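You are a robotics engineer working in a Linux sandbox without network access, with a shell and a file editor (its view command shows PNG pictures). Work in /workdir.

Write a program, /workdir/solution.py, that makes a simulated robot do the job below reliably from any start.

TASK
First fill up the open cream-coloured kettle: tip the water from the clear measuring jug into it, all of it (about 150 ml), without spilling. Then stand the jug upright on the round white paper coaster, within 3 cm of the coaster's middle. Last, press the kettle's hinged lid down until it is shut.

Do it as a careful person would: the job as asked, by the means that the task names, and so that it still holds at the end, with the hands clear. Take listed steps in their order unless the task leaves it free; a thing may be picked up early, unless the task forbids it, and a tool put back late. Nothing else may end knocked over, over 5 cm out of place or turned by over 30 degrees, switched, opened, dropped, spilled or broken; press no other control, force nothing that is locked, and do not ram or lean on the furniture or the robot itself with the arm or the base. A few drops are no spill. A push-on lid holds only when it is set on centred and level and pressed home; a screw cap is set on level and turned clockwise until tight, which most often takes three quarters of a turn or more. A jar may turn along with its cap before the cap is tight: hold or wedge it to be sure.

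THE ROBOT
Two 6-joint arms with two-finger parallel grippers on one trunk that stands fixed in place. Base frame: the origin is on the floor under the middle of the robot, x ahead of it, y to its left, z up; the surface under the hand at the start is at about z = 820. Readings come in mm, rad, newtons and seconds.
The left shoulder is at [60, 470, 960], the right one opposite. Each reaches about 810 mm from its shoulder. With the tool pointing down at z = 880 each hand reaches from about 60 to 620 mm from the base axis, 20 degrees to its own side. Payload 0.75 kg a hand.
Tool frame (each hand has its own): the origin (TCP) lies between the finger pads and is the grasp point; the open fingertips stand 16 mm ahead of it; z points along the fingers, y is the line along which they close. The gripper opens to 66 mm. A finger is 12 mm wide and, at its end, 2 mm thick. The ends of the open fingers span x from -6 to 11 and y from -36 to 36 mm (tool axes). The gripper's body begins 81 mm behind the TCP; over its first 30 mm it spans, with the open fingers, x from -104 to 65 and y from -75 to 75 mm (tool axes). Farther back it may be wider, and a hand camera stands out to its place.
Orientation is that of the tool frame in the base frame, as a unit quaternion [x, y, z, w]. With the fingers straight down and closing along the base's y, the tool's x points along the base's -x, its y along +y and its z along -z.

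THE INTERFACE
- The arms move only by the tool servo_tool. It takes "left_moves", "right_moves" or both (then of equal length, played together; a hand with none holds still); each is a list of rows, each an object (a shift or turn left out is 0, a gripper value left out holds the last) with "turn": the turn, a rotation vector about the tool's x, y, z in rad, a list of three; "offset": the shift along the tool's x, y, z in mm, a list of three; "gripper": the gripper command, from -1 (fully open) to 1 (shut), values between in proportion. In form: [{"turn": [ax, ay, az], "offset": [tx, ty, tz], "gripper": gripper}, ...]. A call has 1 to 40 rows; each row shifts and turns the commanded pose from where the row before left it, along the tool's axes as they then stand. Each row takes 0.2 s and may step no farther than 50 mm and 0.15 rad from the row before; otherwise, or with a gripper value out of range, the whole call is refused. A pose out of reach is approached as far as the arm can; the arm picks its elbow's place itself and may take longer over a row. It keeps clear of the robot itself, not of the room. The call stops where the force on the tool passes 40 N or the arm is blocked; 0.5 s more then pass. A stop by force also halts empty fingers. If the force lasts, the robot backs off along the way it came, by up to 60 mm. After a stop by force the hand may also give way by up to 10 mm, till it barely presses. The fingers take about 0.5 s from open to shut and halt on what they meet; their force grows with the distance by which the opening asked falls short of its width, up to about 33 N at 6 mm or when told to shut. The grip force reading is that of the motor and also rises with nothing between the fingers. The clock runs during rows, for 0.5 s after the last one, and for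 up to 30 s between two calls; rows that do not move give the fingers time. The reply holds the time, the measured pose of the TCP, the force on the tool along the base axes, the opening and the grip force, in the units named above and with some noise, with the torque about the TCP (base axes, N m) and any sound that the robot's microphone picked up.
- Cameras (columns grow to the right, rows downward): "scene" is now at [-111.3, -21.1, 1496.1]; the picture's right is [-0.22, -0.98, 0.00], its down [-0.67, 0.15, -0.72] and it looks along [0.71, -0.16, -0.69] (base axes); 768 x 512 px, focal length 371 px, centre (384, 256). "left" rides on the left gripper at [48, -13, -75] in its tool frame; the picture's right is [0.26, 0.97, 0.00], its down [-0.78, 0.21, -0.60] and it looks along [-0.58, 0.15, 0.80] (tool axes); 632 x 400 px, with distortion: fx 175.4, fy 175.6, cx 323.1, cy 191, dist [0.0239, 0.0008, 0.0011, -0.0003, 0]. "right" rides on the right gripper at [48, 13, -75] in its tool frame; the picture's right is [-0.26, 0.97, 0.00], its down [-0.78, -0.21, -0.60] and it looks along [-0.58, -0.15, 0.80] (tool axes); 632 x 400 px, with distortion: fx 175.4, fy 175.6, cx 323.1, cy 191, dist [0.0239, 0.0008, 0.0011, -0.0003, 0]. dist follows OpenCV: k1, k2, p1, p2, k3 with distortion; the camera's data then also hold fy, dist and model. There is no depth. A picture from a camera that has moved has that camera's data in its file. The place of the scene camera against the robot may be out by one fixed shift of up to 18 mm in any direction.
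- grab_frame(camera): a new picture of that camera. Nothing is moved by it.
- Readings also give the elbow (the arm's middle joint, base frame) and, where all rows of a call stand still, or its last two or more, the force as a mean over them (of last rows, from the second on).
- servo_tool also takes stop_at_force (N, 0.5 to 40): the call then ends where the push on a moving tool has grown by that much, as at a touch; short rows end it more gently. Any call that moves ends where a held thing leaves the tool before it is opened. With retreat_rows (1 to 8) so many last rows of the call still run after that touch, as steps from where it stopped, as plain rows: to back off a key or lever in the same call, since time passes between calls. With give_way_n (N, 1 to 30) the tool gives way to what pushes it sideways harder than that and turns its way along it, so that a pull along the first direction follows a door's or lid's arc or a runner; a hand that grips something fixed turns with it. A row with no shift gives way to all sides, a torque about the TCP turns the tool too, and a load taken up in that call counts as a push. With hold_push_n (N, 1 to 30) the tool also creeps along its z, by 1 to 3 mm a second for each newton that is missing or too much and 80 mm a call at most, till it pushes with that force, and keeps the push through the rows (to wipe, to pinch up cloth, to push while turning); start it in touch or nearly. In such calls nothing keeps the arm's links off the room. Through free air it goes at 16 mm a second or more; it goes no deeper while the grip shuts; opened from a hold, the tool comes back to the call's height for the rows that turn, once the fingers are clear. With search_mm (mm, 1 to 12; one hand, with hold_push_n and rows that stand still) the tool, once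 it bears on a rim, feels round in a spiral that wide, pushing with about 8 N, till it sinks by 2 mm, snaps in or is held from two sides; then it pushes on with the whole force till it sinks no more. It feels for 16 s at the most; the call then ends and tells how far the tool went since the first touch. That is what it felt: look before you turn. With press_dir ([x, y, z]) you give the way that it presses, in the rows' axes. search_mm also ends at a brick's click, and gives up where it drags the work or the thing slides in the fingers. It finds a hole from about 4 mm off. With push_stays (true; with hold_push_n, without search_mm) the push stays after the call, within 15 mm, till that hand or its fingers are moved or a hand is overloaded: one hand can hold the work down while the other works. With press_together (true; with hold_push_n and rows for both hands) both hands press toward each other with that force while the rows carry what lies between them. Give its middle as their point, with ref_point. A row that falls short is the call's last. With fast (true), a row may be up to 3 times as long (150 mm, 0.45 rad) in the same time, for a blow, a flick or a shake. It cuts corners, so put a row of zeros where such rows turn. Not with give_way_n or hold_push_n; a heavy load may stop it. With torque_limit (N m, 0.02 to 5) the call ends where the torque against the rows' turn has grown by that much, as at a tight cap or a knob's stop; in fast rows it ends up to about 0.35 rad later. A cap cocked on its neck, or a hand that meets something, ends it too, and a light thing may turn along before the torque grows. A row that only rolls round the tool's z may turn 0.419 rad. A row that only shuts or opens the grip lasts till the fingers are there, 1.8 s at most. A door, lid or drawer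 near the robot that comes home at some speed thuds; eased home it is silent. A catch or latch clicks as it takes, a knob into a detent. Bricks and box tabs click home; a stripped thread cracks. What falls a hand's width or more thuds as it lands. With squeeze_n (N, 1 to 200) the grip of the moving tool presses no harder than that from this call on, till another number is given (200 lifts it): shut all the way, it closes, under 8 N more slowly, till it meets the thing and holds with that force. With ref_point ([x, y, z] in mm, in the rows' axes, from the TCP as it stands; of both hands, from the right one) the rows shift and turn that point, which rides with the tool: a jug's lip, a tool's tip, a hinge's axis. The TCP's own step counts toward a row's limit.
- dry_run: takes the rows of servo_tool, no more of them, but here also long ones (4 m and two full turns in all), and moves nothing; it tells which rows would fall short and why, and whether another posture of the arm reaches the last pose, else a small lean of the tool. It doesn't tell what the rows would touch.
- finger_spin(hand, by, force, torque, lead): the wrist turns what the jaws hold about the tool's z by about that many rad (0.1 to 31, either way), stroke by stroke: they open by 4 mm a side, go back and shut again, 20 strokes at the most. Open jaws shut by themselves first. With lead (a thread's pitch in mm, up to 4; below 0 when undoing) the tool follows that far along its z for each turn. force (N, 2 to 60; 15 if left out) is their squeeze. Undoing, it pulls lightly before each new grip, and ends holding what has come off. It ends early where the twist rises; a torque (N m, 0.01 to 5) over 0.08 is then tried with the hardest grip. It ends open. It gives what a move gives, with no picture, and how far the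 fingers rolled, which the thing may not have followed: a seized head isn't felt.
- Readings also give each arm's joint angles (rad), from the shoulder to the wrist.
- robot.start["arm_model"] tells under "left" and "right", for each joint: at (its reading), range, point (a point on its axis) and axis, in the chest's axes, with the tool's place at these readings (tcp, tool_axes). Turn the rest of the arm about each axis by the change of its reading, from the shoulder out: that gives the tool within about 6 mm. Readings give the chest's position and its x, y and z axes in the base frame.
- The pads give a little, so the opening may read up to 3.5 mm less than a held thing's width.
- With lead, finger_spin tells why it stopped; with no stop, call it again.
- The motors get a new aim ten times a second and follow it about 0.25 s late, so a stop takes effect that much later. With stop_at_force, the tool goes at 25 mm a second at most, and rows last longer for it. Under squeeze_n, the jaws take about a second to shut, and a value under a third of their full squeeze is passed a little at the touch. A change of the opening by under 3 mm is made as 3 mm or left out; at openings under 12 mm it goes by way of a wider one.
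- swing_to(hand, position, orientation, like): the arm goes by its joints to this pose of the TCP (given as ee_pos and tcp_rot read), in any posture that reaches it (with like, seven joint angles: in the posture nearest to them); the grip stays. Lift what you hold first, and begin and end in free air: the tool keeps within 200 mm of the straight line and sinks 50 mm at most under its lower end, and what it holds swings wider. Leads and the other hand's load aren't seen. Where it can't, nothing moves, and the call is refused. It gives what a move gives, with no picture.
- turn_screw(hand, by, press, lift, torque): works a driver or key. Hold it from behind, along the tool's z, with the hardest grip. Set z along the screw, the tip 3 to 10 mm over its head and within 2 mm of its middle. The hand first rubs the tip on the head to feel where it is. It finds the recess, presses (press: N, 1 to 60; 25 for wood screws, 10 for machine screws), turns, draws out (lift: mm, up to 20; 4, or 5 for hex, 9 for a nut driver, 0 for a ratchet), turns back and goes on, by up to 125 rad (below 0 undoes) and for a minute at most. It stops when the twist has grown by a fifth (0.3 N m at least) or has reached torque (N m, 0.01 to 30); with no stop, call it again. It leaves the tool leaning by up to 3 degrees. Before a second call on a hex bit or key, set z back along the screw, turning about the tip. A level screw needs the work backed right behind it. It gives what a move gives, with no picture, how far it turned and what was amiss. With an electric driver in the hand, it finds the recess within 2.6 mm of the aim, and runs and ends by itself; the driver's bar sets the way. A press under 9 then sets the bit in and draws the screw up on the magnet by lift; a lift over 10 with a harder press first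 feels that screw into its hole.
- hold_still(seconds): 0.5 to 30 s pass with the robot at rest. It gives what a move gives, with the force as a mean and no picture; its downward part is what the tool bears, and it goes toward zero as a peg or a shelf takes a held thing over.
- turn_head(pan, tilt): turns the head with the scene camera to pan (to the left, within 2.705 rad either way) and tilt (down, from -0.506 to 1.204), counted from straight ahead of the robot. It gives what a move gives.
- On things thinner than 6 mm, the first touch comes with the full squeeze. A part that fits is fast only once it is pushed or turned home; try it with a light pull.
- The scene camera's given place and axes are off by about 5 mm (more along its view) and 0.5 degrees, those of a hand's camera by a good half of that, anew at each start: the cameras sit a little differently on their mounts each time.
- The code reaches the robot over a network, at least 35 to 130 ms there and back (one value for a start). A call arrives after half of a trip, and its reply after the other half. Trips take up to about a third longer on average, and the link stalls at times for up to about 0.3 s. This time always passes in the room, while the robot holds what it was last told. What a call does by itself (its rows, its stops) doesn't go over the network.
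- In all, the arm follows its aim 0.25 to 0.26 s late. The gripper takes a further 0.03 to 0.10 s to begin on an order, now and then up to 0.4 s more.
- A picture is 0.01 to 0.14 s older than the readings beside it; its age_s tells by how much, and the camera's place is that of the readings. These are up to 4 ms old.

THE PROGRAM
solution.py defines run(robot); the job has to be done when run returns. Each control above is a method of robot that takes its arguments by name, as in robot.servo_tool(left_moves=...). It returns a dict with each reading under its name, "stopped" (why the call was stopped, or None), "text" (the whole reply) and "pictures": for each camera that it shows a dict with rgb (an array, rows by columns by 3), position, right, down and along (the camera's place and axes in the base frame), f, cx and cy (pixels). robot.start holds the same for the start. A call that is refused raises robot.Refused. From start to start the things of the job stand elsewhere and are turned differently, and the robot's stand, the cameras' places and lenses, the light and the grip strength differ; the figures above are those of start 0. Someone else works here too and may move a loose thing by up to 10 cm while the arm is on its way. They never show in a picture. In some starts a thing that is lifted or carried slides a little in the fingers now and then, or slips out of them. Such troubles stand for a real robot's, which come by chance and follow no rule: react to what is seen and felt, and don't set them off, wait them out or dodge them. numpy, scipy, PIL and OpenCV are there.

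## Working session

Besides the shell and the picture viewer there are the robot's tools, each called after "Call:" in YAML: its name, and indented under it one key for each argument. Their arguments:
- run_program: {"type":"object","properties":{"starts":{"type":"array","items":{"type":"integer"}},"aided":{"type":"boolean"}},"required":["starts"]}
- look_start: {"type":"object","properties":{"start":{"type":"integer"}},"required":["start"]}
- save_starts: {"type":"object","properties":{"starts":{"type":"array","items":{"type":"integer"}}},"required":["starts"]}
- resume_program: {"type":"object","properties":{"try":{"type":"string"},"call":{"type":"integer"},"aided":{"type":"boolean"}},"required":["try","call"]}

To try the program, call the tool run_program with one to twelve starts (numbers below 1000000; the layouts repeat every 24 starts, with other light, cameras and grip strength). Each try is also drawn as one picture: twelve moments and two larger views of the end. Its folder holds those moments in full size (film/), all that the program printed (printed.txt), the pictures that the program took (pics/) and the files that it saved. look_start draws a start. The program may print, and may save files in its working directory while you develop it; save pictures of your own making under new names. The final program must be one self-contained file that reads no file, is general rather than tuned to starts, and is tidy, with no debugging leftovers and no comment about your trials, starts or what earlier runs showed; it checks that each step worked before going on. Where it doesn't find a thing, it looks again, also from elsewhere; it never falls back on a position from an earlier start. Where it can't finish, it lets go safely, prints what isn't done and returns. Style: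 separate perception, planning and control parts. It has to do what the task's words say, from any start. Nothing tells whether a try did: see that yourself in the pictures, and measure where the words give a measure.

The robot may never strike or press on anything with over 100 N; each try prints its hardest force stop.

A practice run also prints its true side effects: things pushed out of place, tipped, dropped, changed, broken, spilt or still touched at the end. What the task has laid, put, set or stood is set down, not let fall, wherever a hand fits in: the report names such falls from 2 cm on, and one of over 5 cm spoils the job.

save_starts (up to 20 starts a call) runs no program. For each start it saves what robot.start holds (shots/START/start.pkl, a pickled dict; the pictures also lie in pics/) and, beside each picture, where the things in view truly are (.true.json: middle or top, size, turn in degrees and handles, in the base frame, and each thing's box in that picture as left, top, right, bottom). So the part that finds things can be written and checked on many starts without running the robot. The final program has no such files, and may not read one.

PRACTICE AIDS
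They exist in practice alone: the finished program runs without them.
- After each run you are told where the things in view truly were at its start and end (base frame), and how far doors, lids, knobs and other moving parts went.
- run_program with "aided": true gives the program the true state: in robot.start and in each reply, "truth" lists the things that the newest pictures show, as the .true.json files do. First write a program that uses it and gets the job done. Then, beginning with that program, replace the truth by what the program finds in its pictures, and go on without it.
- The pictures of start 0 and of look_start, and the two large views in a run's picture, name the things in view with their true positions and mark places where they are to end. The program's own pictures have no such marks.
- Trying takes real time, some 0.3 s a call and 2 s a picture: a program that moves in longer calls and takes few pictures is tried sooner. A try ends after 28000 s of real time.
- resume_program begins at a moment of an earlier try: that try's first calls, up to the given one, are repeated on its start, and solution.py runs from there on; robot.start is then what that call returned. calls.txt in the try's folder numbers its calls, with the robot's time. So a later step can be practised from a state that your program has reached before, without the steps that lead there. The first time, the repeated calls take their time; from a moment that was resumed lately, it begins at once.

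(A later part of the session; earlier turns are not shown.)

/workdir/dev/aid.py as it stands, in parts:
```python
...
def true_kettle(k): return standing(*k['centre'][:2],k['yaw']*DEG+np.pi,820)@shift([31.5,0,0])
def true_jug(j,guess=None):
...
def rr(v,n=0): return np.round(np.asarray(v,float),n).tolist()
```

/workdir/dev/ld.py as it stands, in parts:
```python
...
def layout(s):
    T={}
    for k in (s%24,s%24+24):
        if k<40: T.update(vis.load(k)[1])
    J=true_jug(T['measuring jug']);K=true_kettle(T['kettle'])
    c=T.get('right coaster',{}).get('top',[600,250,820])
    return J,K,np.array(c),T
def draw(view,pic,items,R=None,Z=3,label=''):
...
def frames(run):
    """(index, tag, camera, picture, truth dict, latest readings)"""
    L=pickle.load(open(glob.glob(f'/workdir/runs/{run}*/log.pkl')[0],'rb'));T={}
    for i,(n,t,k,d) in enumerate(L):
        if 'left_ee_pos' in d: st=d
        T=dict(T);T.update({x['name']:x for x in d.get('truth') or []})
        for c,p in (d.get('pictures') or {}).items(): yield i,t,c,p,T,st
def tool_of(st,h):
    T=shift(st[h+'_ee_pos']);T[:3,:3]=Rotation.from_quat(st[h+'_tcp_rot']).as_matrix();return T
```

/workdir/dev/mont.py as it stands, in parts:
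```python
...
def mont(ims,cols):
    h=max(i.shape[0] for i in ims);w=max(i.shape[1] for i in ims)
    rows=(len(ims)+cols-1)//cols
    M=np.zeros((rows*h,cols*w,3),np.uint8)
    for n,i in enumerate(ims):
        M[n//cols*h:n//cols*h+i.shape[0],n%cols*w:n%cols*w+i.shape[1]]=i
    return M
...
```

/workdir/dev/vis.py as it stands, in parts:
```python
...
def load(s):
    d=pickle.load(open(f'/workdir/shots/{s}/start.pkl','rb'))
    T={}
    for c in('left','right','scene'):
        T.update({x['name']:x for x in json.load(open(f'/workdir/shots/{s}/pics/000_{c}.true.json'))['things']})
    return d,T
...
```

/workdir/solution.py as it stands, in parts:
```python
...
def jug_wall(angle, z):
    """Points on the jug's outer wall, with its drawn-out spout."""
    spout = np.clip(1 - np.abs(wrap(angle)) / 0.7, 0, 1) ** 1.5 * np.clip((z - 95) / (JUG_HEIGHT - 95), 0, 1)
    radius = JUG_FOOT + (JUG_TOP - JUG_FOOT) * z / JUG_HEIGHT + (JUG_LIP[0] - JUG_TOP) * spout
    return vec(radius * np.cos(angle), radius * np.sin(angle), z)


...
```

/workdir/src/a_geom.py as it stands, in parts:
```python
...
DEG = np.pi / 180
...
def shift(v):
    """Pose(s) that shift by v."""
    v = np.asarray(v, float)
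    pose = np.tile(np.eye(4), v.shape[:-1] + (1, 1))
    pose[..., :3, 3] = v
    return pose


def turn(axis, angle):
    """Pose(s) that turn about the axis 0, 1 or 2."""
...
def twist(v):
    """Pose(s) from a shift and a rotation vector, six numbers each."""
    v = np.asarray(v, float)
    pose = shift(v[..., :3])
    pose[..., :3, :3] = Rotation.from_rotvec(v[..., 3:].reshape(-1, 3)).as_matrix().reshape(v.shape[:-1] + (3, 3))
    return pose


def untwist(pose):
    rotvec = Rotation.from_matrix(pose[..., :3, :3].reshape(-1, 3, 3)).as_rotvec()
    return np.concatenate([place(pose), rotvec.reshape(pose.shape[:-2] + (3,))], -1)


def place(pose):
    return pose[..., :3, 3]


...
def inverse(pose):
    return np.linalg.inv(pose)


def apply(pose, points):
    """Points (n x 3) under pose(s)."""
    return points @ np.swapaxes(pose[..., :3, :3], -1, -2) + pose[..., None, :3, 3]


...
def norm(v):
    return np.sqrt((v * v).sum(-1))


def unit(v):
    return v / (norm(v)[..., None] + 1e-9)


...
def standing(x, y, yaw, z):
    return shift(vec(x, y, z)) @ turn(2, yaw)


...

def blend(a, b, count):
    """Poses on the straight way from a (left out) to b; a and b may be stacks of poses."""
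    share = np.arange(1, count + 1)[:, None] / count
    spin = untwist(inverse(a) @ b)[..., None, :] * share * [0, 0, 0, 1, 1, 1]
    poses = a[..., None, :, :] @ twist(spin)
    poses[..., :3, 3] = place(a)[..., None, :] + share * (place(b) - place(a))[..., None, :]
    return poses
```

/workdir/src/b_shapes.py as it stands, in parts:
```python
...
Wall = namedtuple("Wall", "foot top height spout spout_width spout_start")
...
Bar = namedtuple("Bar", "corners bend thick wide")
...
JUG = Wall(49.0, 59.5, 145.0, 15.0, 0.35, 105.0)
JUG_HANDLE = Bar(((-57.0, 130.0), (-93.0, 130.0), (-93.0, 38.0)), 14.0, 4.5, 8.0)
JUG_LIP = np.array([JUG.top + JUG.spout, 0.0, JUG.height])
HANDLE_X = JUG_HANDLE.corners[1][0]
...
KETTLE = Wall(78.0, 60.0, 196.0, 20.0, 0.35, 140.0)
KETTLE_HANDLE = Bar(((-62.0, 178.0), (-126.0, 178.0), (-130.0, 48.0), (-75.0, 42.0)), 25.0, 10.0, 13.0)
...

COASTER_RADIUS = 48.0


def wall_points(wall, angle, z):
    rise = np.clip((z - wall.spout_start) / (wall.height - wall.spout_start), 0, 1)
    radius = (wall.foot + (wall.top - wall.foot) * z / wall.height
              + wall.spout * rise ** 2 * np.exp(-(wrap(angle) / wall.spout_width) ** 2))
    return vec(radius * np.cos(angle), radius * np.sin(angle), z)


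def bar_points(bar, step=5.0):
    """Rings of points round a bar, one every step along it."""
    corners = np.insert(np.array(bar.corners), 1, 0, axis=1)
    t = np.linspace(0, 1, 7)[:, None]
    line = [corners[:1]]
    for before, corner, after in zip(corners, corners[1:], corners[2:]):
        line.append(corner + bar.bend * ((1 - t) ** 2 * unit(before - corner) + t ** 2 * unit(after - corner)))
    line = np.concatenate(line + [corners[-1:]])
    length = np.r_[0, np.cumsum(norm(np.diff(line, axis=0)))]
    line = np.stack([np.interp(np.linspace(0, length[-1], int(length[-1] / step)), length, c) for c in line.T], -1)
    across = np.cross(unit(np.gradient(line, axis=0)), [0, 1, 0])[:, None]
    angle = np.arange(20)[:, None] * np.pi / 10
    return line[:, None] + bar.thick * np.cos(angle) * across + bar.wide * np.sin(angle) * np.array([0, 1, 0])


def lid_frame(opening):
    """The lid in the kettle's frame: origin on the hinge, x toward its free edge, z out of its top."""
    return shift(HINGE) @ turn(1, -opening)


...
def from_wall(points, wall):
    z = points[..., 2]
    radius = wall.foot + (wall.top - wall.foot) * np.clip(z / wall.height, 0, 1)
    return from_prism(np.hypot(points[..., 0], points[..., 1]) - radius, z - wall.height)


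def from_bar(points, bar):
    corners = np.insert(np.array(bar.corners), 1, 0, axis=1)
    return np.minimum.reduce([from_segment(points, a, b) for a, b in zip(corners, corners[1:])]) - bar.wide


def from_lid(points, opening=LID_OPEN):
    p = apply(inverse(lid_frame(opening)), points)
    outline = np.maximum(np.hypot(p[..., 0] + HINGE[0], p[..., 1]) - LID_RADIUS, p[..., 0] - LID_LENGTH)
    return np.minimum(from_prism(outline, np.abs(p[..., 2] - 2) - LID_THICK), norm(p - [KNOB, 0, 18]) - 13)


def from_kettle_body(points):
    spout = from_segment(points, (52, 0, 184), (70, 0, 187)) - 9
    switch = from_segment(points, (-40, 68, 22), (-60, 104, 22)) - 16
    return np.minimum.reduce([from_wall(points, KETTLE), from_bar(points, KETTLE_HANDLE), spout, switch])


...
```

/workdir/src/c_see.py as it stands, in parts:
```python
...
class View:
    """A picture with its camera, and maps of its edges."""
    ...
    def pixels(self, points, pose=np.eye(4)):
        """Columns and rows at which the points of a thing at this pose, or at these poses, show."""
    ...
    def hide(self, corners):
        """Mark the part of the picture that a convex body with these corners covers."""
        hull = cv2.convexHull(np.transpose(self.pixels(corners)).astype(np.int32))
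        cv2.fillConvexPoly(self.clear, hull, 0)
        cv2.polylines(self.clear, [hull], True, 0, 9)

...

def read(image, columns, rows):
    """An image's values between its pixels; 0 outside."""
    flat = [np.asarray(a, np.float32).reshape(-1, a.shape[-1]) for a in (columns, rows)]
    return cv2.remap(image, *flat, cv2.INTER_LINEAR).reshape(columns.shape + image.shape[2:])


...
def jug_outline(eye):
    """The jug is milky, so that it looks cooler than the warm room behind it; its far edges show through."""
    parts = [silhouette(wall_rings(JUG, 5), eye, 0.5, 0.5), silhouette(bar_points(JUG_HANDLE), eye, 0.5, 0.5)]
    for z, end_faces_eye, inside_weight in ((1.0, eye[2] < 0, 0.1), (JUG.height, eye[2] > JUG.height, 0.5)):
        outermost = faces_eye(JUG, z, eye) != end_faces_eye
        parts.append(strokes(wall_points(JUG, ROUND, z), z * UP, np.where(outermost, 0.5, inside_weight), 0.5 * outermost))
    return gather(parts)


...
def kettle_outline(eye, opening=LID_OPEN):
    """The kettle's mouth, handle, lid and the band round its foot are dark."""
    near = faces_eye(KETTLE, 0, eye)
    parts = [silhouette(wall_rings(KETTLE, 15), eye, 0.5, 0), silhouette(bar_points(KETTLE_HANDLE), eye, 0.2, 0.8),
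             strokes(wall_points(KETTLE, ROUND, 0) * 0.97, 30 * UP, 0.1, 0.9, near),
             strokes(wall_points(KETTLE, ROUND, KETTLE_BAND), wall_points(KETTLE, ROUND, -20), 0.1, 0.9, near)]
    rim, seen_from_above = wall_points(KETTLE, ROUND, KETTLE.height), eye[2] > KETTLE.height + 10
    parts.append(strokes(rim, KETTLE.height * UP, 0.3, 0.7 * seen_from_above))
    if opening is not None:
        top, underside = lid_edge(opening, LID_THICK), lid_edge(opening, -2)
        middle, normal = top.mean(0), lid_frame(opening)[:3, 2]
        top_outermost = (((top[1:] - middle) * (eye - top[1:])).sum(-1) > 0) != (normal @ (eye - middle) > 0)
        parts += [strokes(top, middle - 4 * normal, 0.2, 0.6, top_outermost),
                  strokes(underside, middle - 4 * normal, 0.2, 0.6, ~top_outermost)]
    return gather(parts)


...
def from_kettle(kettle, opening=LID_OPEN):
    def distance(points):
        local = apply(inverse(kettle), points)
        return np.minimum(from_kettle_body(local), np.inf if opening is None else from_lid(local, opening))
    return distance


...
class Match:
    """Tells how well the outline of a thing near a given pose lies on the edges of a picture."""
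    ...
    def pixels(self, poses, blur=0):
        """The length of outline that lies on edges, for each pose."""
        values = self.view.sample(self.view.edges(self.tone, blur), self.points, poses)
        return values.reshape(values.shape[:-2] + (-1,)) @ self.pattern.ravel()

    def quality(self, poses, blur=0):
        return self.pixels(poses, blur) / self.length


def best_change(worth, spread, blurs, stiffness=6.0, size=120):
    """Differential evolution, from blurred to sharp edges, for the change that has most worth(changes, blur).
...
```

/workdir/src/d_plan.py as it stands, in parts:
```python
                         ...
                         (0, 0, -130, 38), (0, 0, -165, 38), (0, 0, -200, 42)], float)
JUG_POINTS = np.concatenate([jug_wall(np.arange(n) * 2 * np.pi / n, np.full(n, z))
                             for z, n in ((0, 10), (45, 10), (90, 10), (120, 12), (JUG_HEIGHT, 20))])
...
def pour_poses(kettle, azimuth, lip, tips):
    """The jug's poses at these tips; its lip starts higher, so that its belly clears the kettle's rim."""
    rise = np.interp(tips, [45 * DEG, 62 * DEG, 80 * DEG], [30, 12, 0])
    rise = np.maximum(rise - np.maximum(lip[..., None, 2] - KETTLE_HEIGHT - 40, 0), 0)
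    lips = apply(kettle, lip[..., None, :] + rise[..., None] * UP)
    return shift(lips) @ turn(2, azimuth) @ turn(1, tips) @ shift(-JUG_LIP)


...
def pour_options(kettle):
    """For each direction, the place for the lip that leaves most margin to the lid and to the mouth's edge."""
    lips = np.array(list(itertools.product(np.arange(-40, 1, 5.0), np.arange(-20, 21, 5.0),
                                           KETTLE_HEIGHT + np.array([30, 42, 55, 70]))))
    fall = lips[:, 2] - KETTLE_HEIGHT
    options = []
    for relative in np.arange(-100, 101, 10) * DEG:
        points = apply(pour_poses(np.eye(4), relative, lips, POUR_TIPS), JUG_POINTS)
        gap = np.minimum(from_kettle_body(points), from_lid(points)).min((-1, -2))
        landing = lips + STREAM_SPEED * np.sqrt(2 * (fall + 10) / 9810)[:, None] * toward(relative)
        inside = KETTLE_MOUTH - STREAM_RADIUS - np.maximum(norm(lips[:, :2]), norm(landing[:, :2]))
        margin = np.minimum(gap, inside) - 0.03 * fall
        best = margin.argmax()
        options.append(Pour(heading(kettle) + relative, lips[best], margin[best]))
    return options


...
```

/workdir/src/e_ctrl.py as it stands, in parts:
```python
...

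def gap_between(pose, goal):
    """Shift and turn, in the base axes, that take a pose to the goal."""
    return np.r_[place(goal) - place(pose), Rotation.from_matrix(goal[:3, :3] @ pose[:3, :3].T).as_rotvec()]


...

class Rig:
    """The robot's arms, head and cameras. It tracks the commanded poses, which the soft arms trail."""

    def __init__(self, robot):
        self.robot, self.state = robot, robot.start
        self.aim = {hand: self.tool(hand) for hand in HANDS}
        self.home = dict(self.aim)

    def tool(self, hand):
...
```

View /workdir/dev/m1.png

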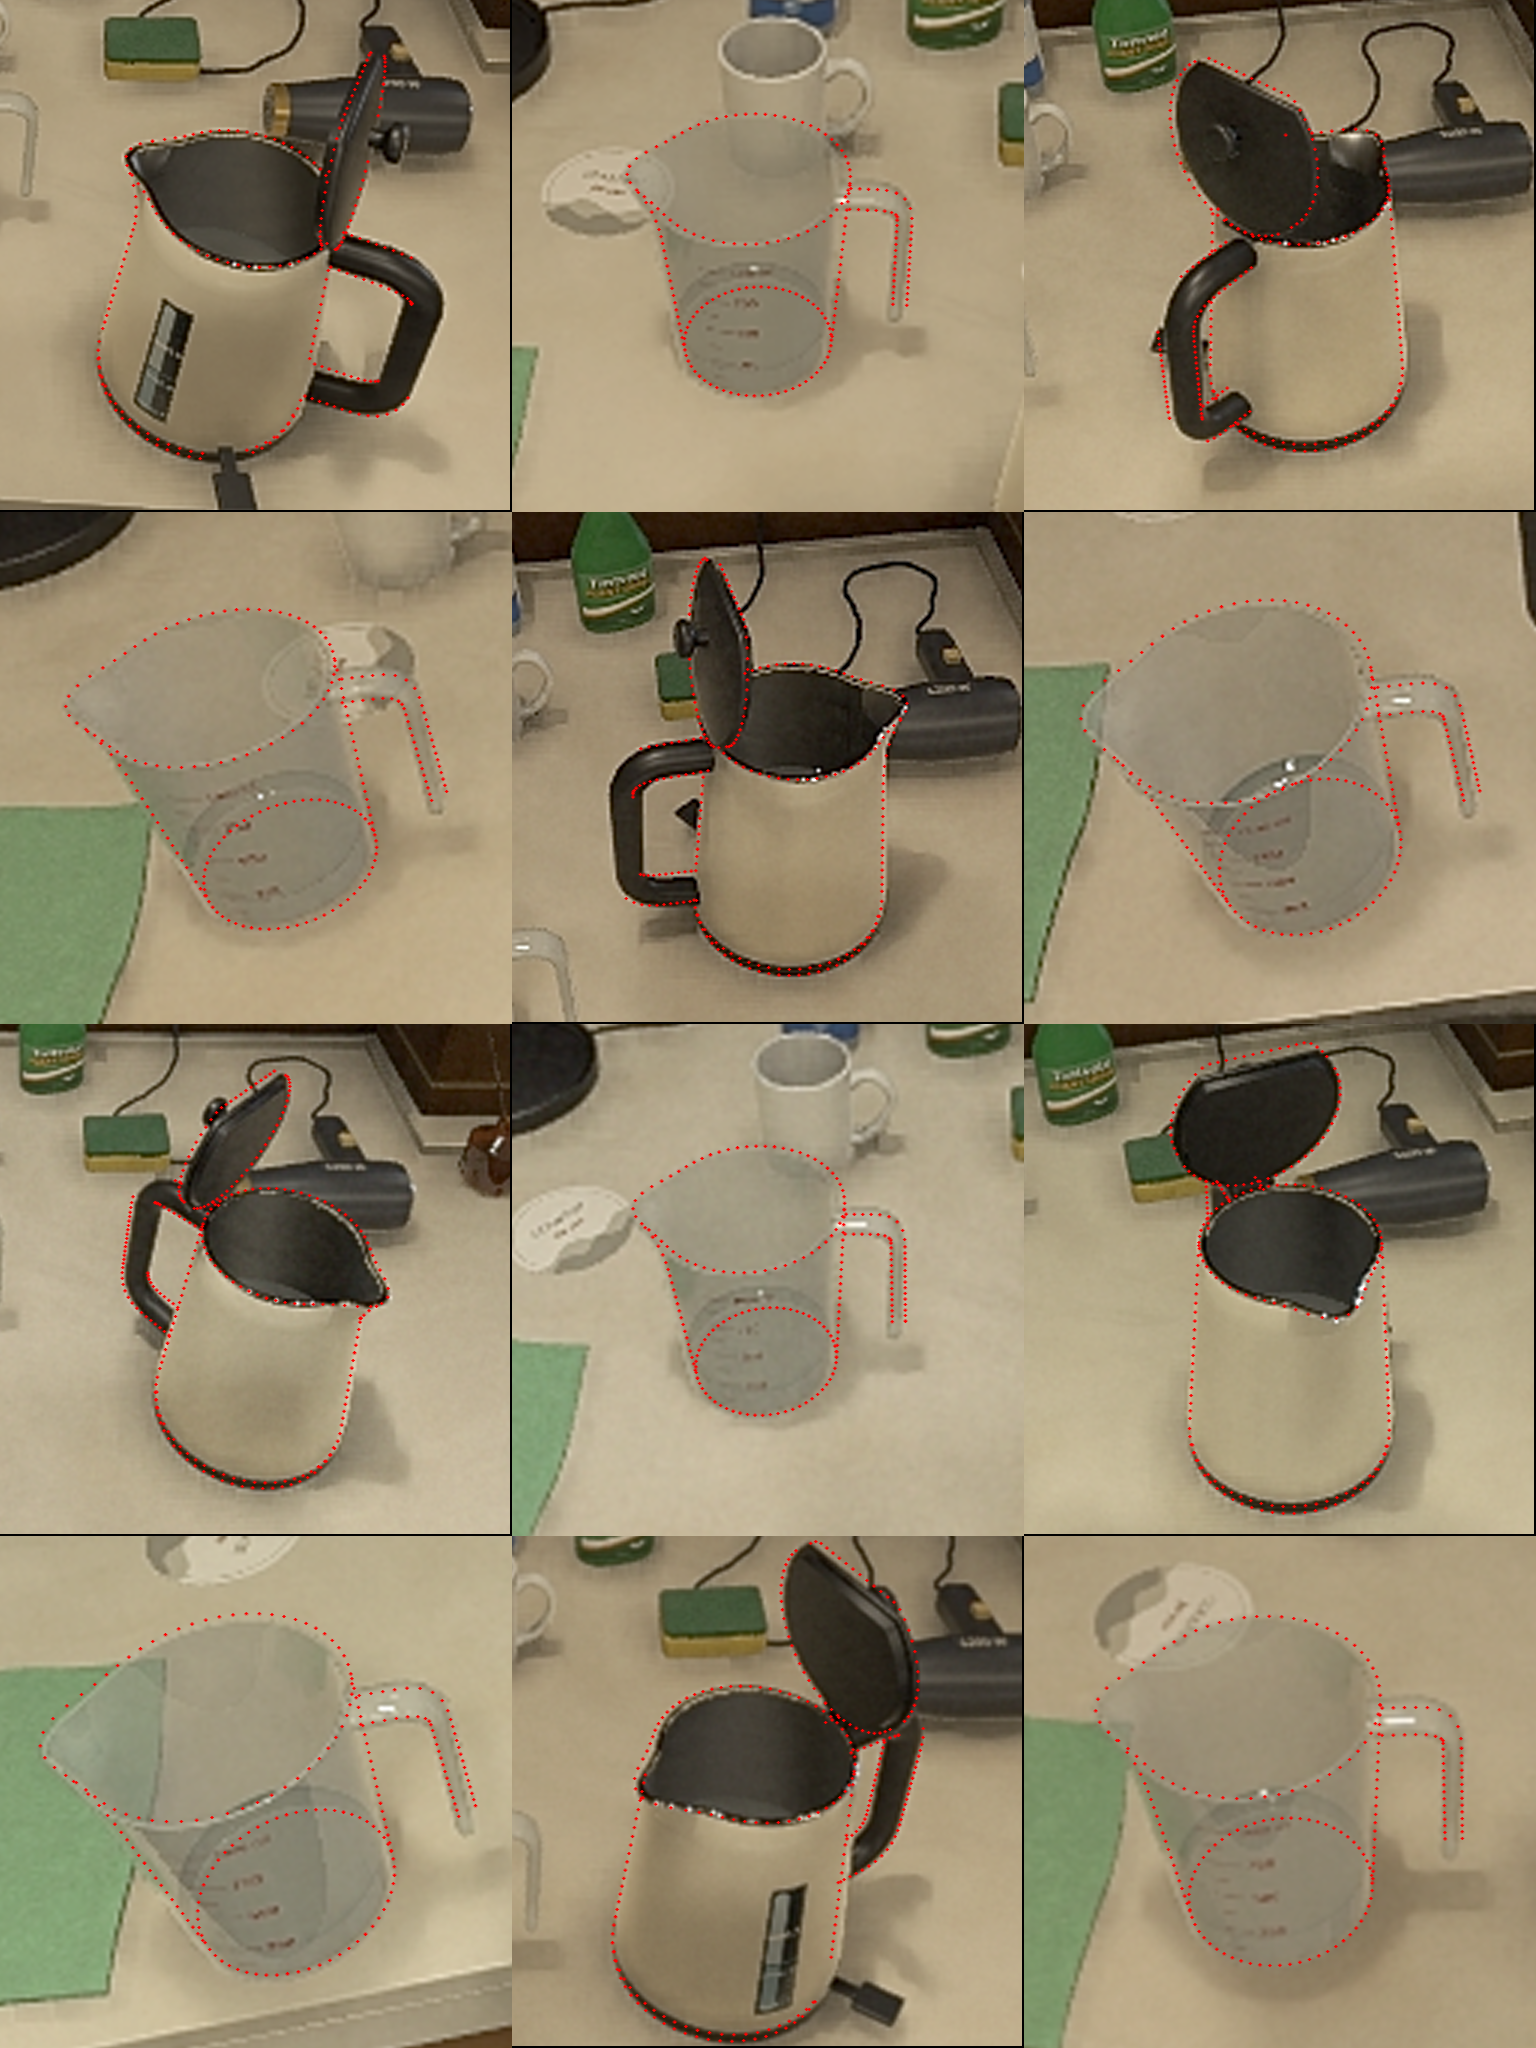

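```bash
cd /workdir && python3 - <<'E'
s=open('src/c_see.py').read()
s=s.replace('''        return np.minimum(from_kettle_body(local), np.inf if opening is None else from_lid(local, opening))
''','''        body = np.minimum(from_wall(local, KETTLE), from_bar(local, KETTLE_HANDLE) + 5)
        return body if opening is None else np.minimum(body, from_lid(local, opening))
''')
s=s.replace('''def read(image''','''def hand_view(picture, tool, opening):
    """The view of a hand's camera, without what its own fingers cover."""
    view = View(picture)
    for side in (-1, 1):
        corners = [(x, side * (opening / 2 + y), z) for z, xs, ys in FINGER_SECTIONS for x in xs for y in ys]
        view.hide(apply(tool, np.array(corners, float)))
    return view


def read(image''')
open('src/c_see.py','w').write(s)
s=open('src/b_shapes.py').read()
s=s.replace('''COASTER_RADIUS = 48.0
''','''COASTER_RADIUS = 48.0

# Cuts through a finger: the tool's z, and the spans in x and outward from its gripping face.
FINGER_SECTIONS = ((17, (-6, 8), (0, 2)), (-35, (-22, 20), (2, 22)), (-52, (-28, 27), (3, 25)), (-70, (-20, 18), (4, 26)))
''')
open('src/b_shapes.py','w').write(s)
E
cat > dev/p2.py <<'E'
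from ld import *
ims=[];t=time.time();out=[]
for r in ('007_start0','007_start4','007_start12','007_start14','005_start2'):
  for i,tag,c,p,T,st in frames(r):
    if c!='scene' and tag in('pre','mid','at'):
        tool=tool_of(st,c);v=hand_view(p,tool,st[c+'_grip_width']);J=true_jug(T['measuring jug']);piv=shift(place(tool))
        P=J
        for blurs,sp in(((8,4,2,1),1),((2,1,0.5),0.4)):
            m=Match(v,P,jug_outline,'cool')
            ch=best_change(lambda c,b:m.pixels(piv@twist(c)@inverse(piv)@P,b),np.array([8,8,8,.05,.05,.05])*sp,blurs)
            P=piv@twist(ch)@inverse(piv)@P
        rel=untwist(inverse(piv)@P@inverse(J)@piv)
        print(r,i,tag,c,rr(rel*[1,1,1,57,57,57],1),round(float(m.quality(P)),2),round(m.length),round(time.time()-t,1))
        im=draw(v,p,[(m,P)],Z=1,label=f'{r} {i} {tag}');cs,_=cv2.findContours(v.clear,cv2.RETR_LIST,cv2.CHAIN_APPROX_NONE);cv2.drawContours(im,cs,-1,(0,200,0),1)
        ims.append(im);out.append((r,i,P))
pickle.dump(out,open('handfits.pkl','wb'))
cv2.imwrite('m1.png',vis.mont(ims[:12],3));cv2.imwrite('m2.png',vis.mont(ims[12:],3))
E
cd dev && python3 p2.py
```

```text
LATER PARTS NameError("name 'JUG_HEIGHT' is not defined")
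007_start0 2 pre right [-11.3, 2.5, -2.0, 2.1, 0.5, 1.7] 0.42 573 0.3
007_start0 6 mid right [-11.3, 5.3, -0.1, 1.0, 1.3, -1.0] 0.42 612 0.4
007_start0 8 at right [-6.0, 2.0, 1.7, 2.5, 0.2, 4.7] 0.45 665 0.5
007_start0 59 pre left [-2.8, 9.0, -2.7, 0.4, 0.9, 2.5] 0.55 737 0.6
007_start0 66 mid left [-3.9, 10.6, -0.8, -0.1, 1.0, 1.1] 0.54 642 0.8
007_start0 68 at left [-3.4, 9.5, -1.3, 0.3, -0.2, 0.1] 0.51 680 0.9
007_start4 2 pre right [8.0, -9.1, -1.7, -0.7, 4.1, -3.3] 0.44 668 1.1
007_start4 6 mid right [-1.9, -11.6, -12.2, 1.6, 0.1, -0.8] 0.44 639 1.2
007_start4 8 at right [7.0, -14.2, -6.2, 2.0, -0.3, -0.4] 0.44 603 1.3
007_start12 2 pre left [2.5, 0.9, 0.4, -0.6, -1.9, 1.2] 0.42 753 1.6
007_start12 6 mid left [0.6, 2.8, -1.4, -0.7, -1.3, -1.2] 0.55 704 1.8
007_start12 8 at left [1.4, 2.2, -1.0, -1.0, -1.2, -1.4] 0.49 690 1.9
007_start12 28 pre right [-8.3, -1.4, -3.7, 0.2, -3.7, -0.3] 0.51 818 2.1
007_start12 32 mid right [-7.3, -2.5, -1.7, -0.6, -5.5, 1.0] 0.53 816 2.2
007_start12 34 at right [-5.4, 2.5, 0.0, -1.5, -5.0, 0.7] 0.48 786 2.4
007_start12 85 pre left [2.3, 1.5, 2.2, -1.9, 1.3, 0.2] 0.45 740 2.5
007_start12 89 mid left [2.0, 2.1, -2.3, -1.1, 0.8, -1.4] 0.41 719 2.7
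007_start12 91 at left [0.6, 6.7, 1.6, -1.0, 1.4, -0.8] 0.36 709 2.8
007_start14 2 pre left [-3.5, -2.5, 1.4, 2.4, -0.5, 1.5] 0.47 517 3.0
007_start14 5 mid left [-4.1, -0.9, 0.1, 3.0, -0.9, 1.0] 0.48 670 3.2
007_start14 7 at left [-4.2, 0.2, -0.2, 2.7, -1.0, 1.7] 0.5 812 3.3
007_start14 27 pre left [-7.1, 5.4, -1.6, 2.7, 0.8, 1.0] 0.47 752 3.5
007_start14 30 mid left [-7.7, 0.7, 0.5, 1.7, -0.0, 0.4] 0.46 632 3.6
007_start14 32 at left [-7.1, 2.7, 0.9, 1.2, -0.4, 0.1] 0.36 688 3.7
005_start2 2 pre left [-1.8, -1.1, -2.8, 1.8, -0.8, 0.7] 0.54 776 3.9
005_start2 5 mid left [-4.9, 2.4, 0.3, 1.3, 0.1, -2.3] 0.51 713 4.0
005_start2 7 at left [-4.6, 1.5, 0.7, 0.9, 1.2, -3.2] 0.47 731 4.2
```

View /workdir/dev/m1.png

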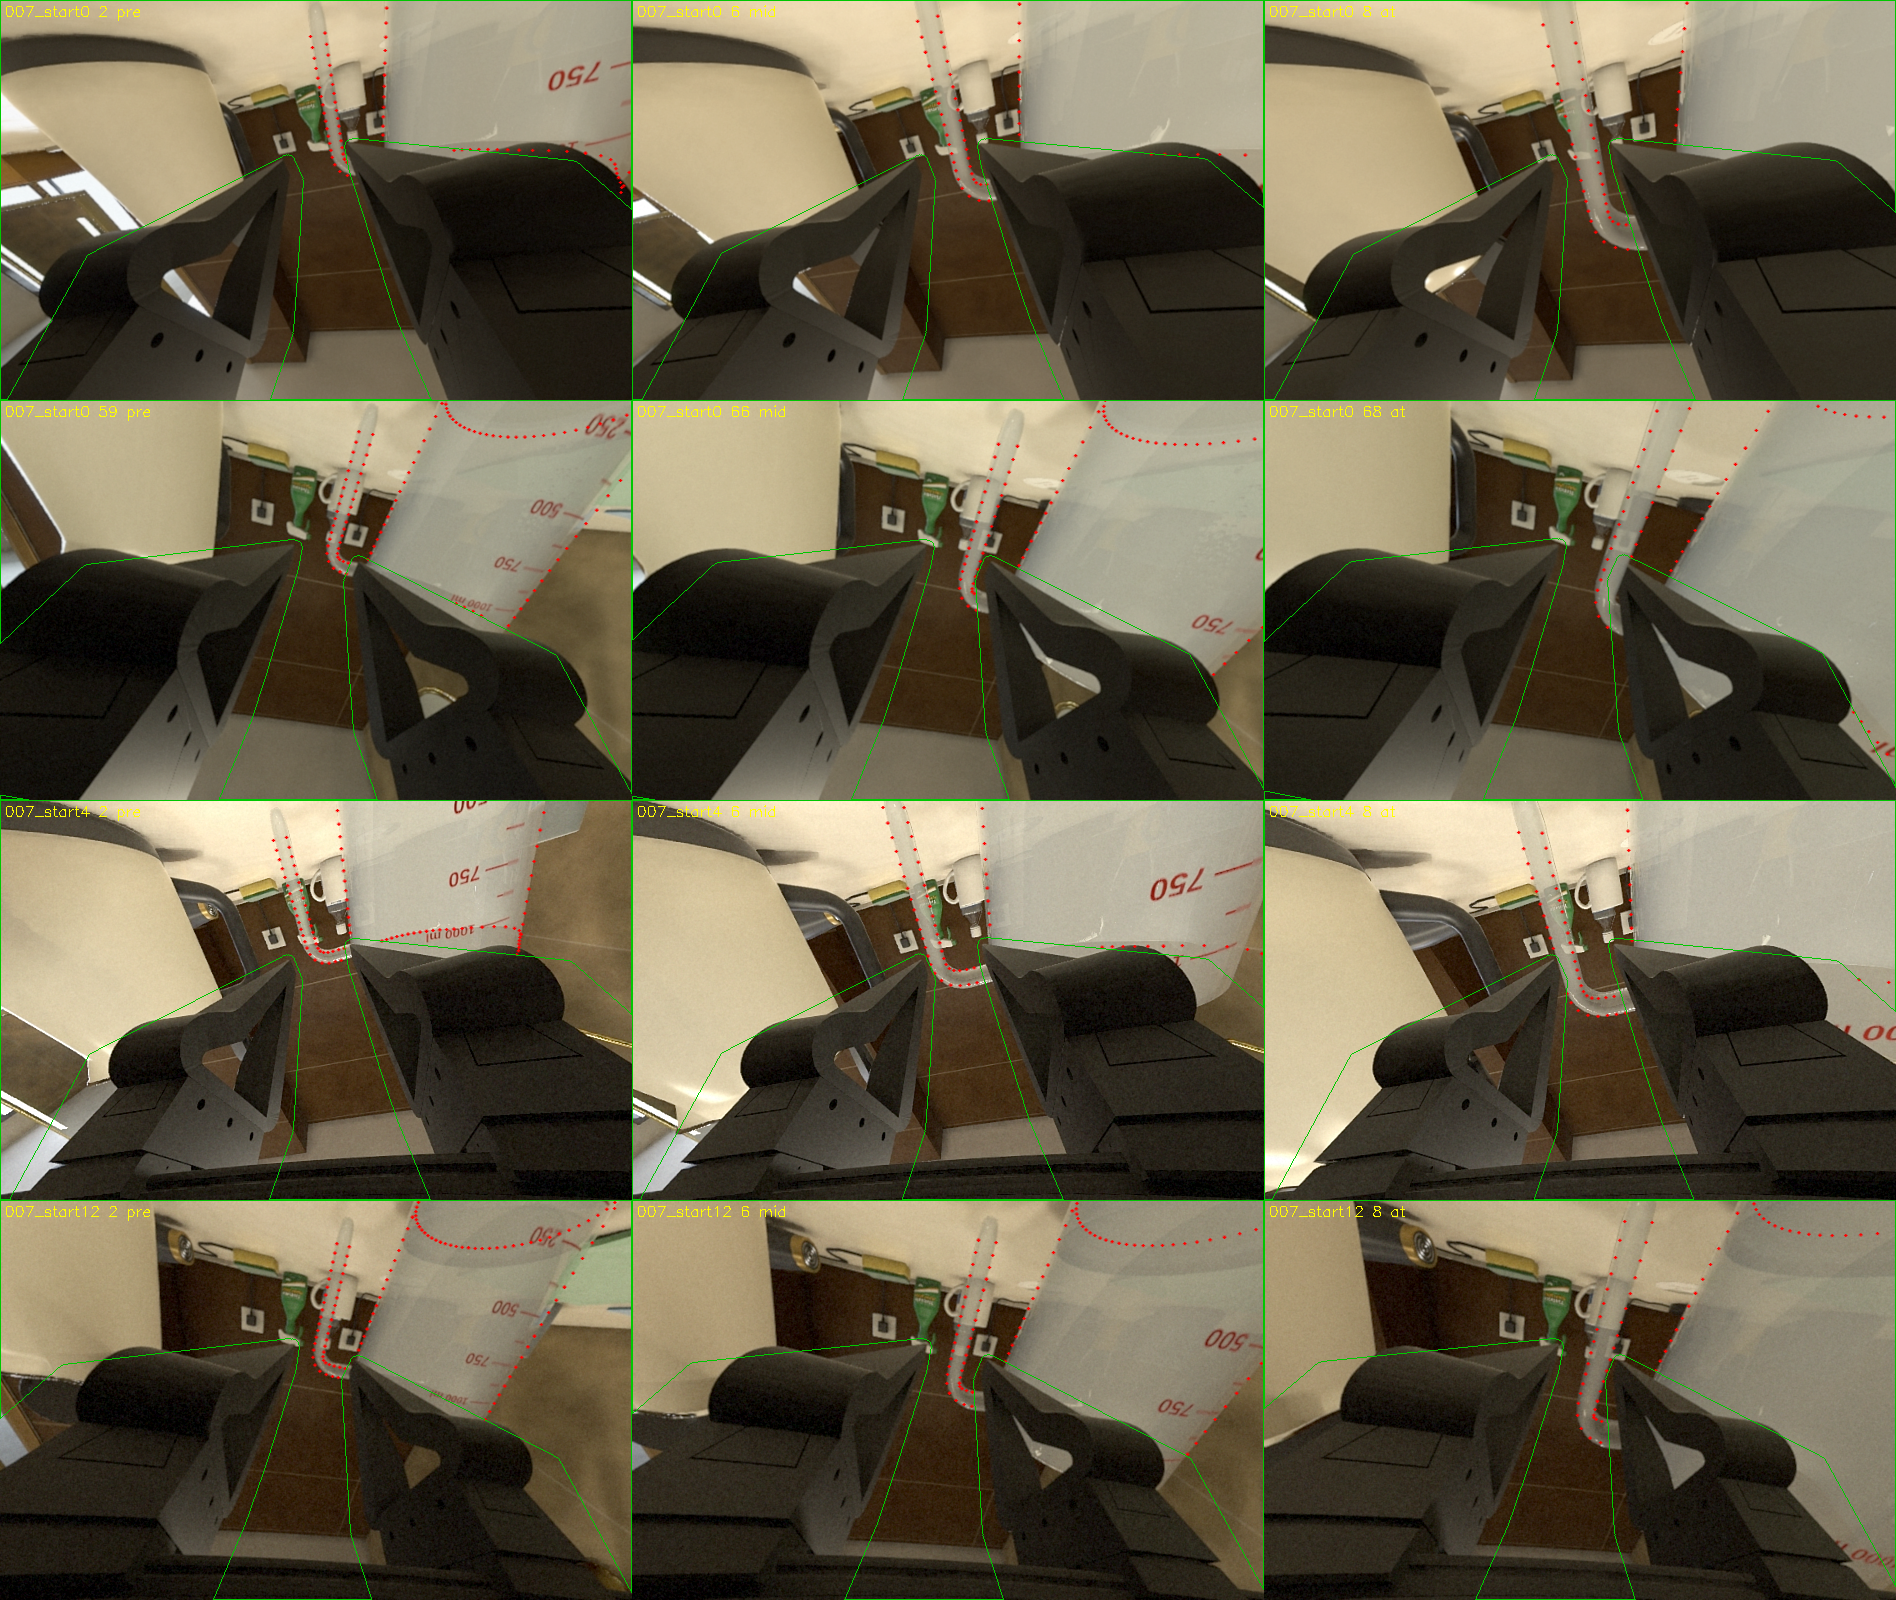

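```bash
cd /workdir && python3 - <<'E'
s=open('src/b_shapes.py').read()
old=s[s.index('def bar_points'):s.index('def lid_frame')]
new='''def bar_points(bar):
    """Rings of points round a bar, whose far end is rounded."""
    corners = np.insert(np.array(bar.corners), 1, 0, axis=1)
    t = np.linspace(0, 1, 7)[:, None]
    line = [corners[:1]]
    for before, corner, after in zip(corners, corners[1:], corners[2:]):
        line.append(corner + bar.bend * ((1 - t) ** 2 * unit(before - corner) + t ** 2 * unit(after - corner)))
    line = np.concatenate(line + [corners[-1:]])
    length = np.r_[0, np.cumsum(norm(np.diff(line, axis=0)))]
    to_end = np.r_[np.linspace(length[-1], 8, int(length[-1] / 4.5)), 4, 1.5, 0.2]
    line = np.stack([np.interp(length[-1] - to_end, length, c) for c in line.T], -1)
    across = np.cross(unit(np.gradient(line, axis=0)), [0, 1, 0])[:, None]
    angle = np.arange(20)[:, None] * np.pi / 10
    section = bar.thick * np.cos(angle) * across + bar.wide * np.sin(angle) * np.array([0, 1, 0])
    return line[:, None] + np.sqrt(1 - np.maximum(1 - to_end / 8, 0) ** 2)[:, None, None] * section


'''
s=s.replace(old,new).replace("(-93.0, 38.0)), 14.0","(-93.0, 26.0)), 14.0")
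open('src/b_shapes.py','w').write(s)
E
cat > dev/geo.py <<'E'
from ld import *
which=sys.argv[1]
data=[]  # view, pose0, pivot, spread
for s in range(0,40,2):
    d,T=vis.load(s);J,K,c,_=layout(s);v=View(d['pictures']['scene'])
    data.append([v,J if which=='jug' else K,shift(place(v.pose)),np.array([10,10,10,.008,.008,.008]),d['pictures']['scene']])
for r in ('007_start0','007_start4','007_start12','007_start14','005_start2'):
  for i,tag,c,p,T,st in frames(r):
    if c=='scene': continue
    tool=tool_of(st,c);w=st[c+'_grip_width']
    if which=='jug':
        if tag in('pre','mid'): P=true_jug(T['measuring jug'])
        elif tag=='tip45' and w>50 and r!='007_start14':
            o='left' if c=='right' else 'right'
            j=T['measuring jug'];P=true_jug(j,standing(0,0,j['yaw']*DEG+np.pi,0)@turn(1,j['tilt']*DEG))
        else: continue
    else:
        if not(tag in('pre','st') or (tag=='tip45' and w>50)): continue
        P=true_kettle(T['kettle'])
    data.append([hand_view(p,tool,w),P,shift(place(tool)),np.array([8,8,8,.045,.045,.045]),p])
def match(v,P):
    return Match(v,P,jug_outline,'cool') if which=='jug' else Match(v,P,kettle_outline,'dark',[from_kettle(P)])
data=[d for d in data if match(d[0],d[1]).share>0.25]
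cur=[d[1] for d in data];tot=[np.zeros(6) for d in data]
def refit(first):
    for n,(v,P0,piv,sp,p) in enumerate(data):
        for blurs,k in (((8,4,2,1),1),((1,0.5),0.3))[0 if first else 1:]:
            m=match(v,cur[n]);base=tot[n]
            ch=best_change(lambda c,b:m.pixels(piv@twist(c+base)@inverse(piv)@P0,b)-6*(((c+base)/sp)**2).sum(1),sp*k,blurs,stiffness=0 if not first else 0)
            tot[n]=base+ch;cur[n]=piv@twist(tot[n])@inverse(piv)@P0
if which=='jug':
    x=dict(foot=49,top=59.5,spout=15,sw=.35,ss=105,z0=130,hx=-93,z1=130,hx2=-93,z2=26,bend=14,thick=4.5,wide=8)
    step=dict(sw=.03,ss=6,thick=.25,wide=1,bend=2,z2=1.5)
    def setp(x):
        global JUG,JUG_HANDLE
        JUG=Wall(x['foot'],x['top'],145.,x['spout'],x['sw'],x['ss']);JUG_HANDLE=Bar(((-58,x['z0']),(x['hx'],x['z1']),(x['hx2'],x['z2'])),x['bend'],x['thick'],x['wide'])
else:
    x=dict(foot=78,top=60,spout=20,sw=.35,ss=140,z0=178,hx=-126,z1=178,hx2=-130,z2=48,z3=42,bend=25,thick=10,wide=13,band=10,ll=108,lr=58,lt=5)
    step=dict(sw=.03,ss=8,bend=3,z0=1.5,z1=1.5,z2=1.5,z3=1.5)
    def setp(x):
        global KETTLE,KETTLE_HANDLE,KETTLE_BAND,LID_LENGTH,LID_RADIUS,LID_THICK
        KETTLE=Wall(x['foot'],x['top'],196.,x['spout'],x['sw'],x['ss']);KETTLE_HANDLE=Bar(((-60,x['z0']),(x['hx'],x['z1']),(x['hx2'],x['z2']),(-68,x['z3'])),x['bend'],x['thick'],x['wide'])
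        KETTLE_BAND,LID_LENGTH,LID_RADIUS,LID_THICK=x['band'],x['ll'],x['lr'],x['lt']
def total():
    t=0
    for d,P in zip(data,cur):
        m=match(d[0],P);t+=m.pixels(P,0.5)-0.25*m.length
    return t
setp(x);refit(True);print(len(data))
for it in range(7):
    best=total()
    for k in x:
        for sg in(1,-1):
            moved=False
            for _ in range(4):
                y=dict(x);y[k]+=sg*step.get(k,0.6);setp(y);t=total()
                if t>best: best,x,moved=t,y,True
                else: break
            if moved: break
    setp(x);refit(it in(1,3) and False);print(it,round(best),{k:round(v,2) for k,v in x.items()},flush=True)
ims=[draw(d[0],d[4],[(match(d[0],P),P)],Z=1,label='%.2f'%match(d[0],P).quality(P)) for d,P in list(zip(data,cur))[20:]]
cv2.imwrite(which+'.png',vis.mont([i[:260] for i in ims],3))
ims=[draw(d[0],d[4],[(match(d[0],P),P)],R=64 if which=='jug' else 85,Z=4 if which=='jug' else 3,label='%.2f'%match(d[0],P).quality(P)) for d,P in list(zip(data,cur))[:9]]
cv2.imwrite(which+'2.png',vis.mont(ims,3))
E
cd dev && export OMP_NUM_THREADS=1 OPENBLAS_NUM_THREADS=1; (python3 geo.py jug > jug.txt 2>&1 & python3 geo.py kettle > kettle.txt 2>&1; wait); cat jug.txt kettle.txt
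```

```text
LATER PARTS NameError("name 'JUG_HEIGHT' is not defined")
Traceback (most recent call last):
  File "/workdir/dev/geo.py", line 15, in <module>
    j=T['measuring jug'];P=true_jug(j,standing(0,0,j['yaw']*DEG+np.pi,0)@turn(1,j['tilt']*DEG))
                           ~~~~~~~~^^^^^^^^^^^^^^^^^^^^^^^^^^^^^^^^^^^^^^^^^^^^^^^^^^^^^^^^^^^^
  File "<string>", line 30, in true_jug
  File "<string>", line 27, in f
  File "<string>", line 25, in P
NameError: name 'nudged' is not defined
LATER PARTS NameError("name 'JUG_HEIGHT' is not defined")
30
0 3983 {'foot': 78, 'top': 60, 'spout': 20, 'sw': 0.35, 'ss': 140, 'z0': 178, 'hx': -126, 'z1': 178, 'hx2': -130, 'z2': 48, 'z3': 42, 'bend': 25, 'thick': 10, 'wide': 13, 'band': 10, 'll': 108, 'lr': 58, 'lt': 5}
1 4003 {'foot': 78, 'top': 60, 'spout': 20, 'sw': 0.35, 'ss': 140, 'z0': 178, 'hx': -126, 'z1': 178, 'hx2': -130, 'z2': 48, 'z3': 42, 'bend': 25, 'thick': 10, 'wide': 13, 'band': 10, 'll': 108, 'lr': 58, 'lt': 5}
2 4009 {'foot': 78, 'top': 60, 'spout': 20, 'sw': 0.35, 'ss': 140, 'z0': 178, 'hx': -126, 'z1': 178, 'hx2': -130, 'z2': 48, 'z3': 42, 'bend': 25, 'thick': 10, 'wide': 13, 'band': 10, 'll': 108, 'lr': 58, 'lt': 5}
3 4009 {'foot': 78, 'top': 60, 'spout': 20, 'sw': 0.35, 'ss': 140, 'z0': 178, 'hx': -126, 'z1': 178, 'hx2': -130, 'z2': 48, 'z3': 42, 'bend': 25, 'thick': 10, 'wide': 13, 'band': 10, 'll': 108, 'lr': 58, 'lt': 5}
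4 4014 {'foot': 78, 'top': 60, 'spout': 20, 'sw': 0.35, 'ss': 140, 'z0': 178, 'hx': -126, 'z1': 178, 'hx2': -130, 'z2': 48, 'z3': 42, 'bend': 25, 'thick': 10, 'wide': 13, 'band': 10, 'll': 108, 'lr': 58, 'lt': 5}
5 4011 {'foot': 78, 'top': 60, 'spout': 20, 'sw': 0.35, 'ss': 140, 'z0': 178, 'hx': -126, 'z1': 178, 'hx2': -130, 'z2': 48, 'z3': 42, 'bend': 25, 'thick': 10, 'wide': 13, 'band': 10, 'll': 108, 'lr': 58, 'lt': 5}
6 4008 {'foot': 78, 'top': 60, 'spout': 20, 'sw': 0.35, 'ss': 140, 'z0': 178, 'hx': -126, 'z1': 178, 'hx2': -130, 'z2': 48, 'z3': 42, 'bend': 25, 'thick': 10, 'wide': 13, 'band': 10, 'll': 108, 'lr': 58, 'lt': 5}
```

```bash
cd /workdir && python3 - <<'E'
s=open('src/e_ctrl.py').read()
blk=s[s.index('def gap_between'):s.index('class Rig')]
s=s.replace(blk,'');open('src/e_ctrl.py','w').write(s)
g=open('src/a_geom.py').read()
g=g.replace('def blend(',blk+'def blend(');open('src/a_geom.py','w').write(g)
p=open('src/d_plan.py').read()
p=p.replace('jug_wall(','wall_points(JUG, ').replace('JUG_HEIGHT','JUG.height').replace('JUG_TOP','JUG.top').replace('KETTLE_HEIGHT','KETTLE.height')
p=p.replace("np.arange(-40, 1, 5.0), np.arange(-20, 21, 5.0)","np.arange(0, 41, 5.0), np.arange(-20, 21, 5.0)").replace("np.arange(-100, 101, 10) * DEG","np.arange(80, 281, 10) * DEG")
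open('src/d_plan.py','w').write(p)
d=open('dev/geo.py').read()
d=d.replace("from ld import *","from ld import *\nimport ld").replace("        global JUG,JUG_HANDLE\n","").replace("        global KETTLE,KETTLE_HANDLE,KETTLE_BAND,LID_LENGTH,LID_RADIUS,LID_THICK\n","")
d=d.replace("JUG=Wall","ld.JUG=Wall").replace(";JUG_HANDLE=",";ld.JUG_HANDLE=").replace("KETTLE=Wall","ld.KETTLE=Wall").replace(";KETTLE_HANDLE=",";ld.KETTLE_HANDLE=").replace("KETTLE_BAND,LID_LENGTH,LID_RADIUS,LID_THICK=","ld.KETTLE_BAND,ld.LID_LENGTH,ld.LID_RADIUS,ld.LID_THICK=")
open('dev/geo.py','w').write(d)
E
cd dev && export OMP_NUM_THREADS=1 OPENBLAS_NUM_THREADS=1; (python3 geo.py jug > jug.txt 2>&1 & python3 geo.py kettle > kettle.txt 2>&1; wait); cat jug.txt kettle.txt
```

```text
39
0 5261 {'foot': 49, 'top': 59.5, 'spout': 14.4, 'sw': 0.35, 'ss': 99, 'z0': 131.2, 'hx': -93, 'z1': 129.4, 'hx2': -93, 'z2': 26, 'bend': 14, 'thick': 4.75, 'wide': 9}
1 5483 {'foot': 49, 'top': 59.5, 'spout': 14.4, 'sw': 0.35, 'ss': 99, 'z0': 131.8, 'hx': -93, 'z1': 128.8, 'hx2': -93, 'z2': 26, 'bend': 14, 'thick': 5.0, 'wide': 9}
2 5550 {'foot': 49, 'top': 59.5, 'spout': 14.4, 'sw': 0.35, 'ss': 99, 'z0': 132.4, 'hx': -93, 'z1': 128.8, 'hx2': -93, 'z2': 26, 'bend': 16, 'thick': 5.25, 'wide': 9}
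3 5632 {'foot': 49, 'top': 59.5, 'spout': 14.4, 'sw': 0.35, 'ss': 99, 'z0': 132.4, 'hx': -93, 'z1': 128.8, 'hx2': -93, 'z2': 26, 'bend': 16, 'thick': 5.25, 'wide': 9}
4 5650 {'foot': 49, 'top': 59.5, 'spout': 14.4, 'sw': 0.35, 'ss': 99, 'z0': 132.4, 'hx': -93, 'z1': 128.8, 'hx2': -93, 'z2': 26, 'bend': 16, 'thick': 5.25, 'wide': 9}
5 5651 {'foot': 49, 'top': 59.5, 'spout': 14.4, 'sw': 0.35, 'ss': 99, 'z0': 132.4, 'hx': -93, 'z1': 128.8, 'hx2': -93, 'z2': 26, 'bend': 16, 'thick': 5.25, 'wide': 9}
6 5650 {'foot': 49, 'top': 59.5, 'spout': 14.4, 'sw': 0.35, 'ss': 99, 'z0': 132.4, 'hx': -93, 'z1': 128.8, 'hx2': -93, 'z2': 26, 'bend': 16, 'thick': 5.25, 'wide': 9}
30
0 4354 {'foot': 78, 'top': 59.4, 'spout': 19.4, 'sw': 0.29, 'ss': 140, 'z0': 181.0, 'hx': -124.8, 'z1': 178, 'hx2': -130, 'z2': 46.5, 'z3': 36.0, 'bend': 28, 'thick': 10, 'wide': 11.8, 'band': 11.2, 'll': 105.6, 'lr': 57.4, 'lt': 5}
1 4750 {'foot': 78, 'top': 59.4, 'spout': 19.4, 'sw': 0.29, 'ss': 140, 'z0': 182.5, 'hx': -124.2, 'z1': 179.5, 'hx2': -130, 'z2': 48.0, 'z3': 34.5, 'bend': 28, 'thick': 10, 'wide': 11.2, 'band': 11.2, 'll': 103.8, 'lr': 56.8, 'lt': 5}
2 5009 {'foot': 78, 'top': 58.8, 'spout': 20.6, 'sw': 0.29, 'ss': 140, 'z0': 182.5, 'hx': -124.2, 'z1': 179.5, 'hx2': -130, 'z2': 49.5, 'z3': 34.5, 'bend': 28, 'thick': 10.6, 'wide': 11.2, 'band': 11.2, 'll': 102.6, 'lr': 56.8, 'lt': 5}
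3 5092 {'foot': 78, 'top': 58.8, 'spout': 20.6, 'sw': 0.29, 'ss': 140, 'z0': 182.5, 'hx': -123.6, 'z1': 181.0, 'hx2': -130, 'z2': 49.5, 'z3': 34.5, 'bend': 28, 'thick': 10.6, 'wide': 11.2, 'band': 11.2, 'll': 102.6, 'lr': 56.8, 'lt': 5}
4 5101 {'foot': 78, 'top': 58.8, 'spout': 20.6, 'sw': 0.29, 'ss': 140, 'z0': 182.5, 'hx': -123.0, 'z1': 181.0, 'hx2': -130, 'z2': 49.5, 'z3': 34.5, 'bend': 28, 'thick': 10.6, 'wide': 11.2, 'band': 11.2, 'll': 102.6, 'lr': 56.8, 'lt': 5}
5 5103 {'foot': 78, 'top': 58.8, 'spout': 20.6, 'sw': 0.29, 'ss': 140, 'z0': 182.5, 'hx': -123.0, 'z1': 181.0, 'hx2': -130, 'z2': 49.5, 'z3': 36.0, 'bend': 28, 'thick': 10.6, 'wide': 11.2, 'band': 11.2, 'll': 102.6, 'lr': 56.8, 'lt': 5}
6 5105 {'foot': 78, 'top': 58.8, 'spout': 20.6, 'sw': 0.29, 'ss': 140, 'z0': 182.5, 'hx': -123.0, 'z1': 181.0, 'hx2': -130, 'z2': 49.5, 'z3': 36.0, 'bend': 28, 'thick': 10.6, 'wide': 11.2, 'band': 11.2, 'll': 102.6, 'lr': 56.8, 'lt': 5}
```

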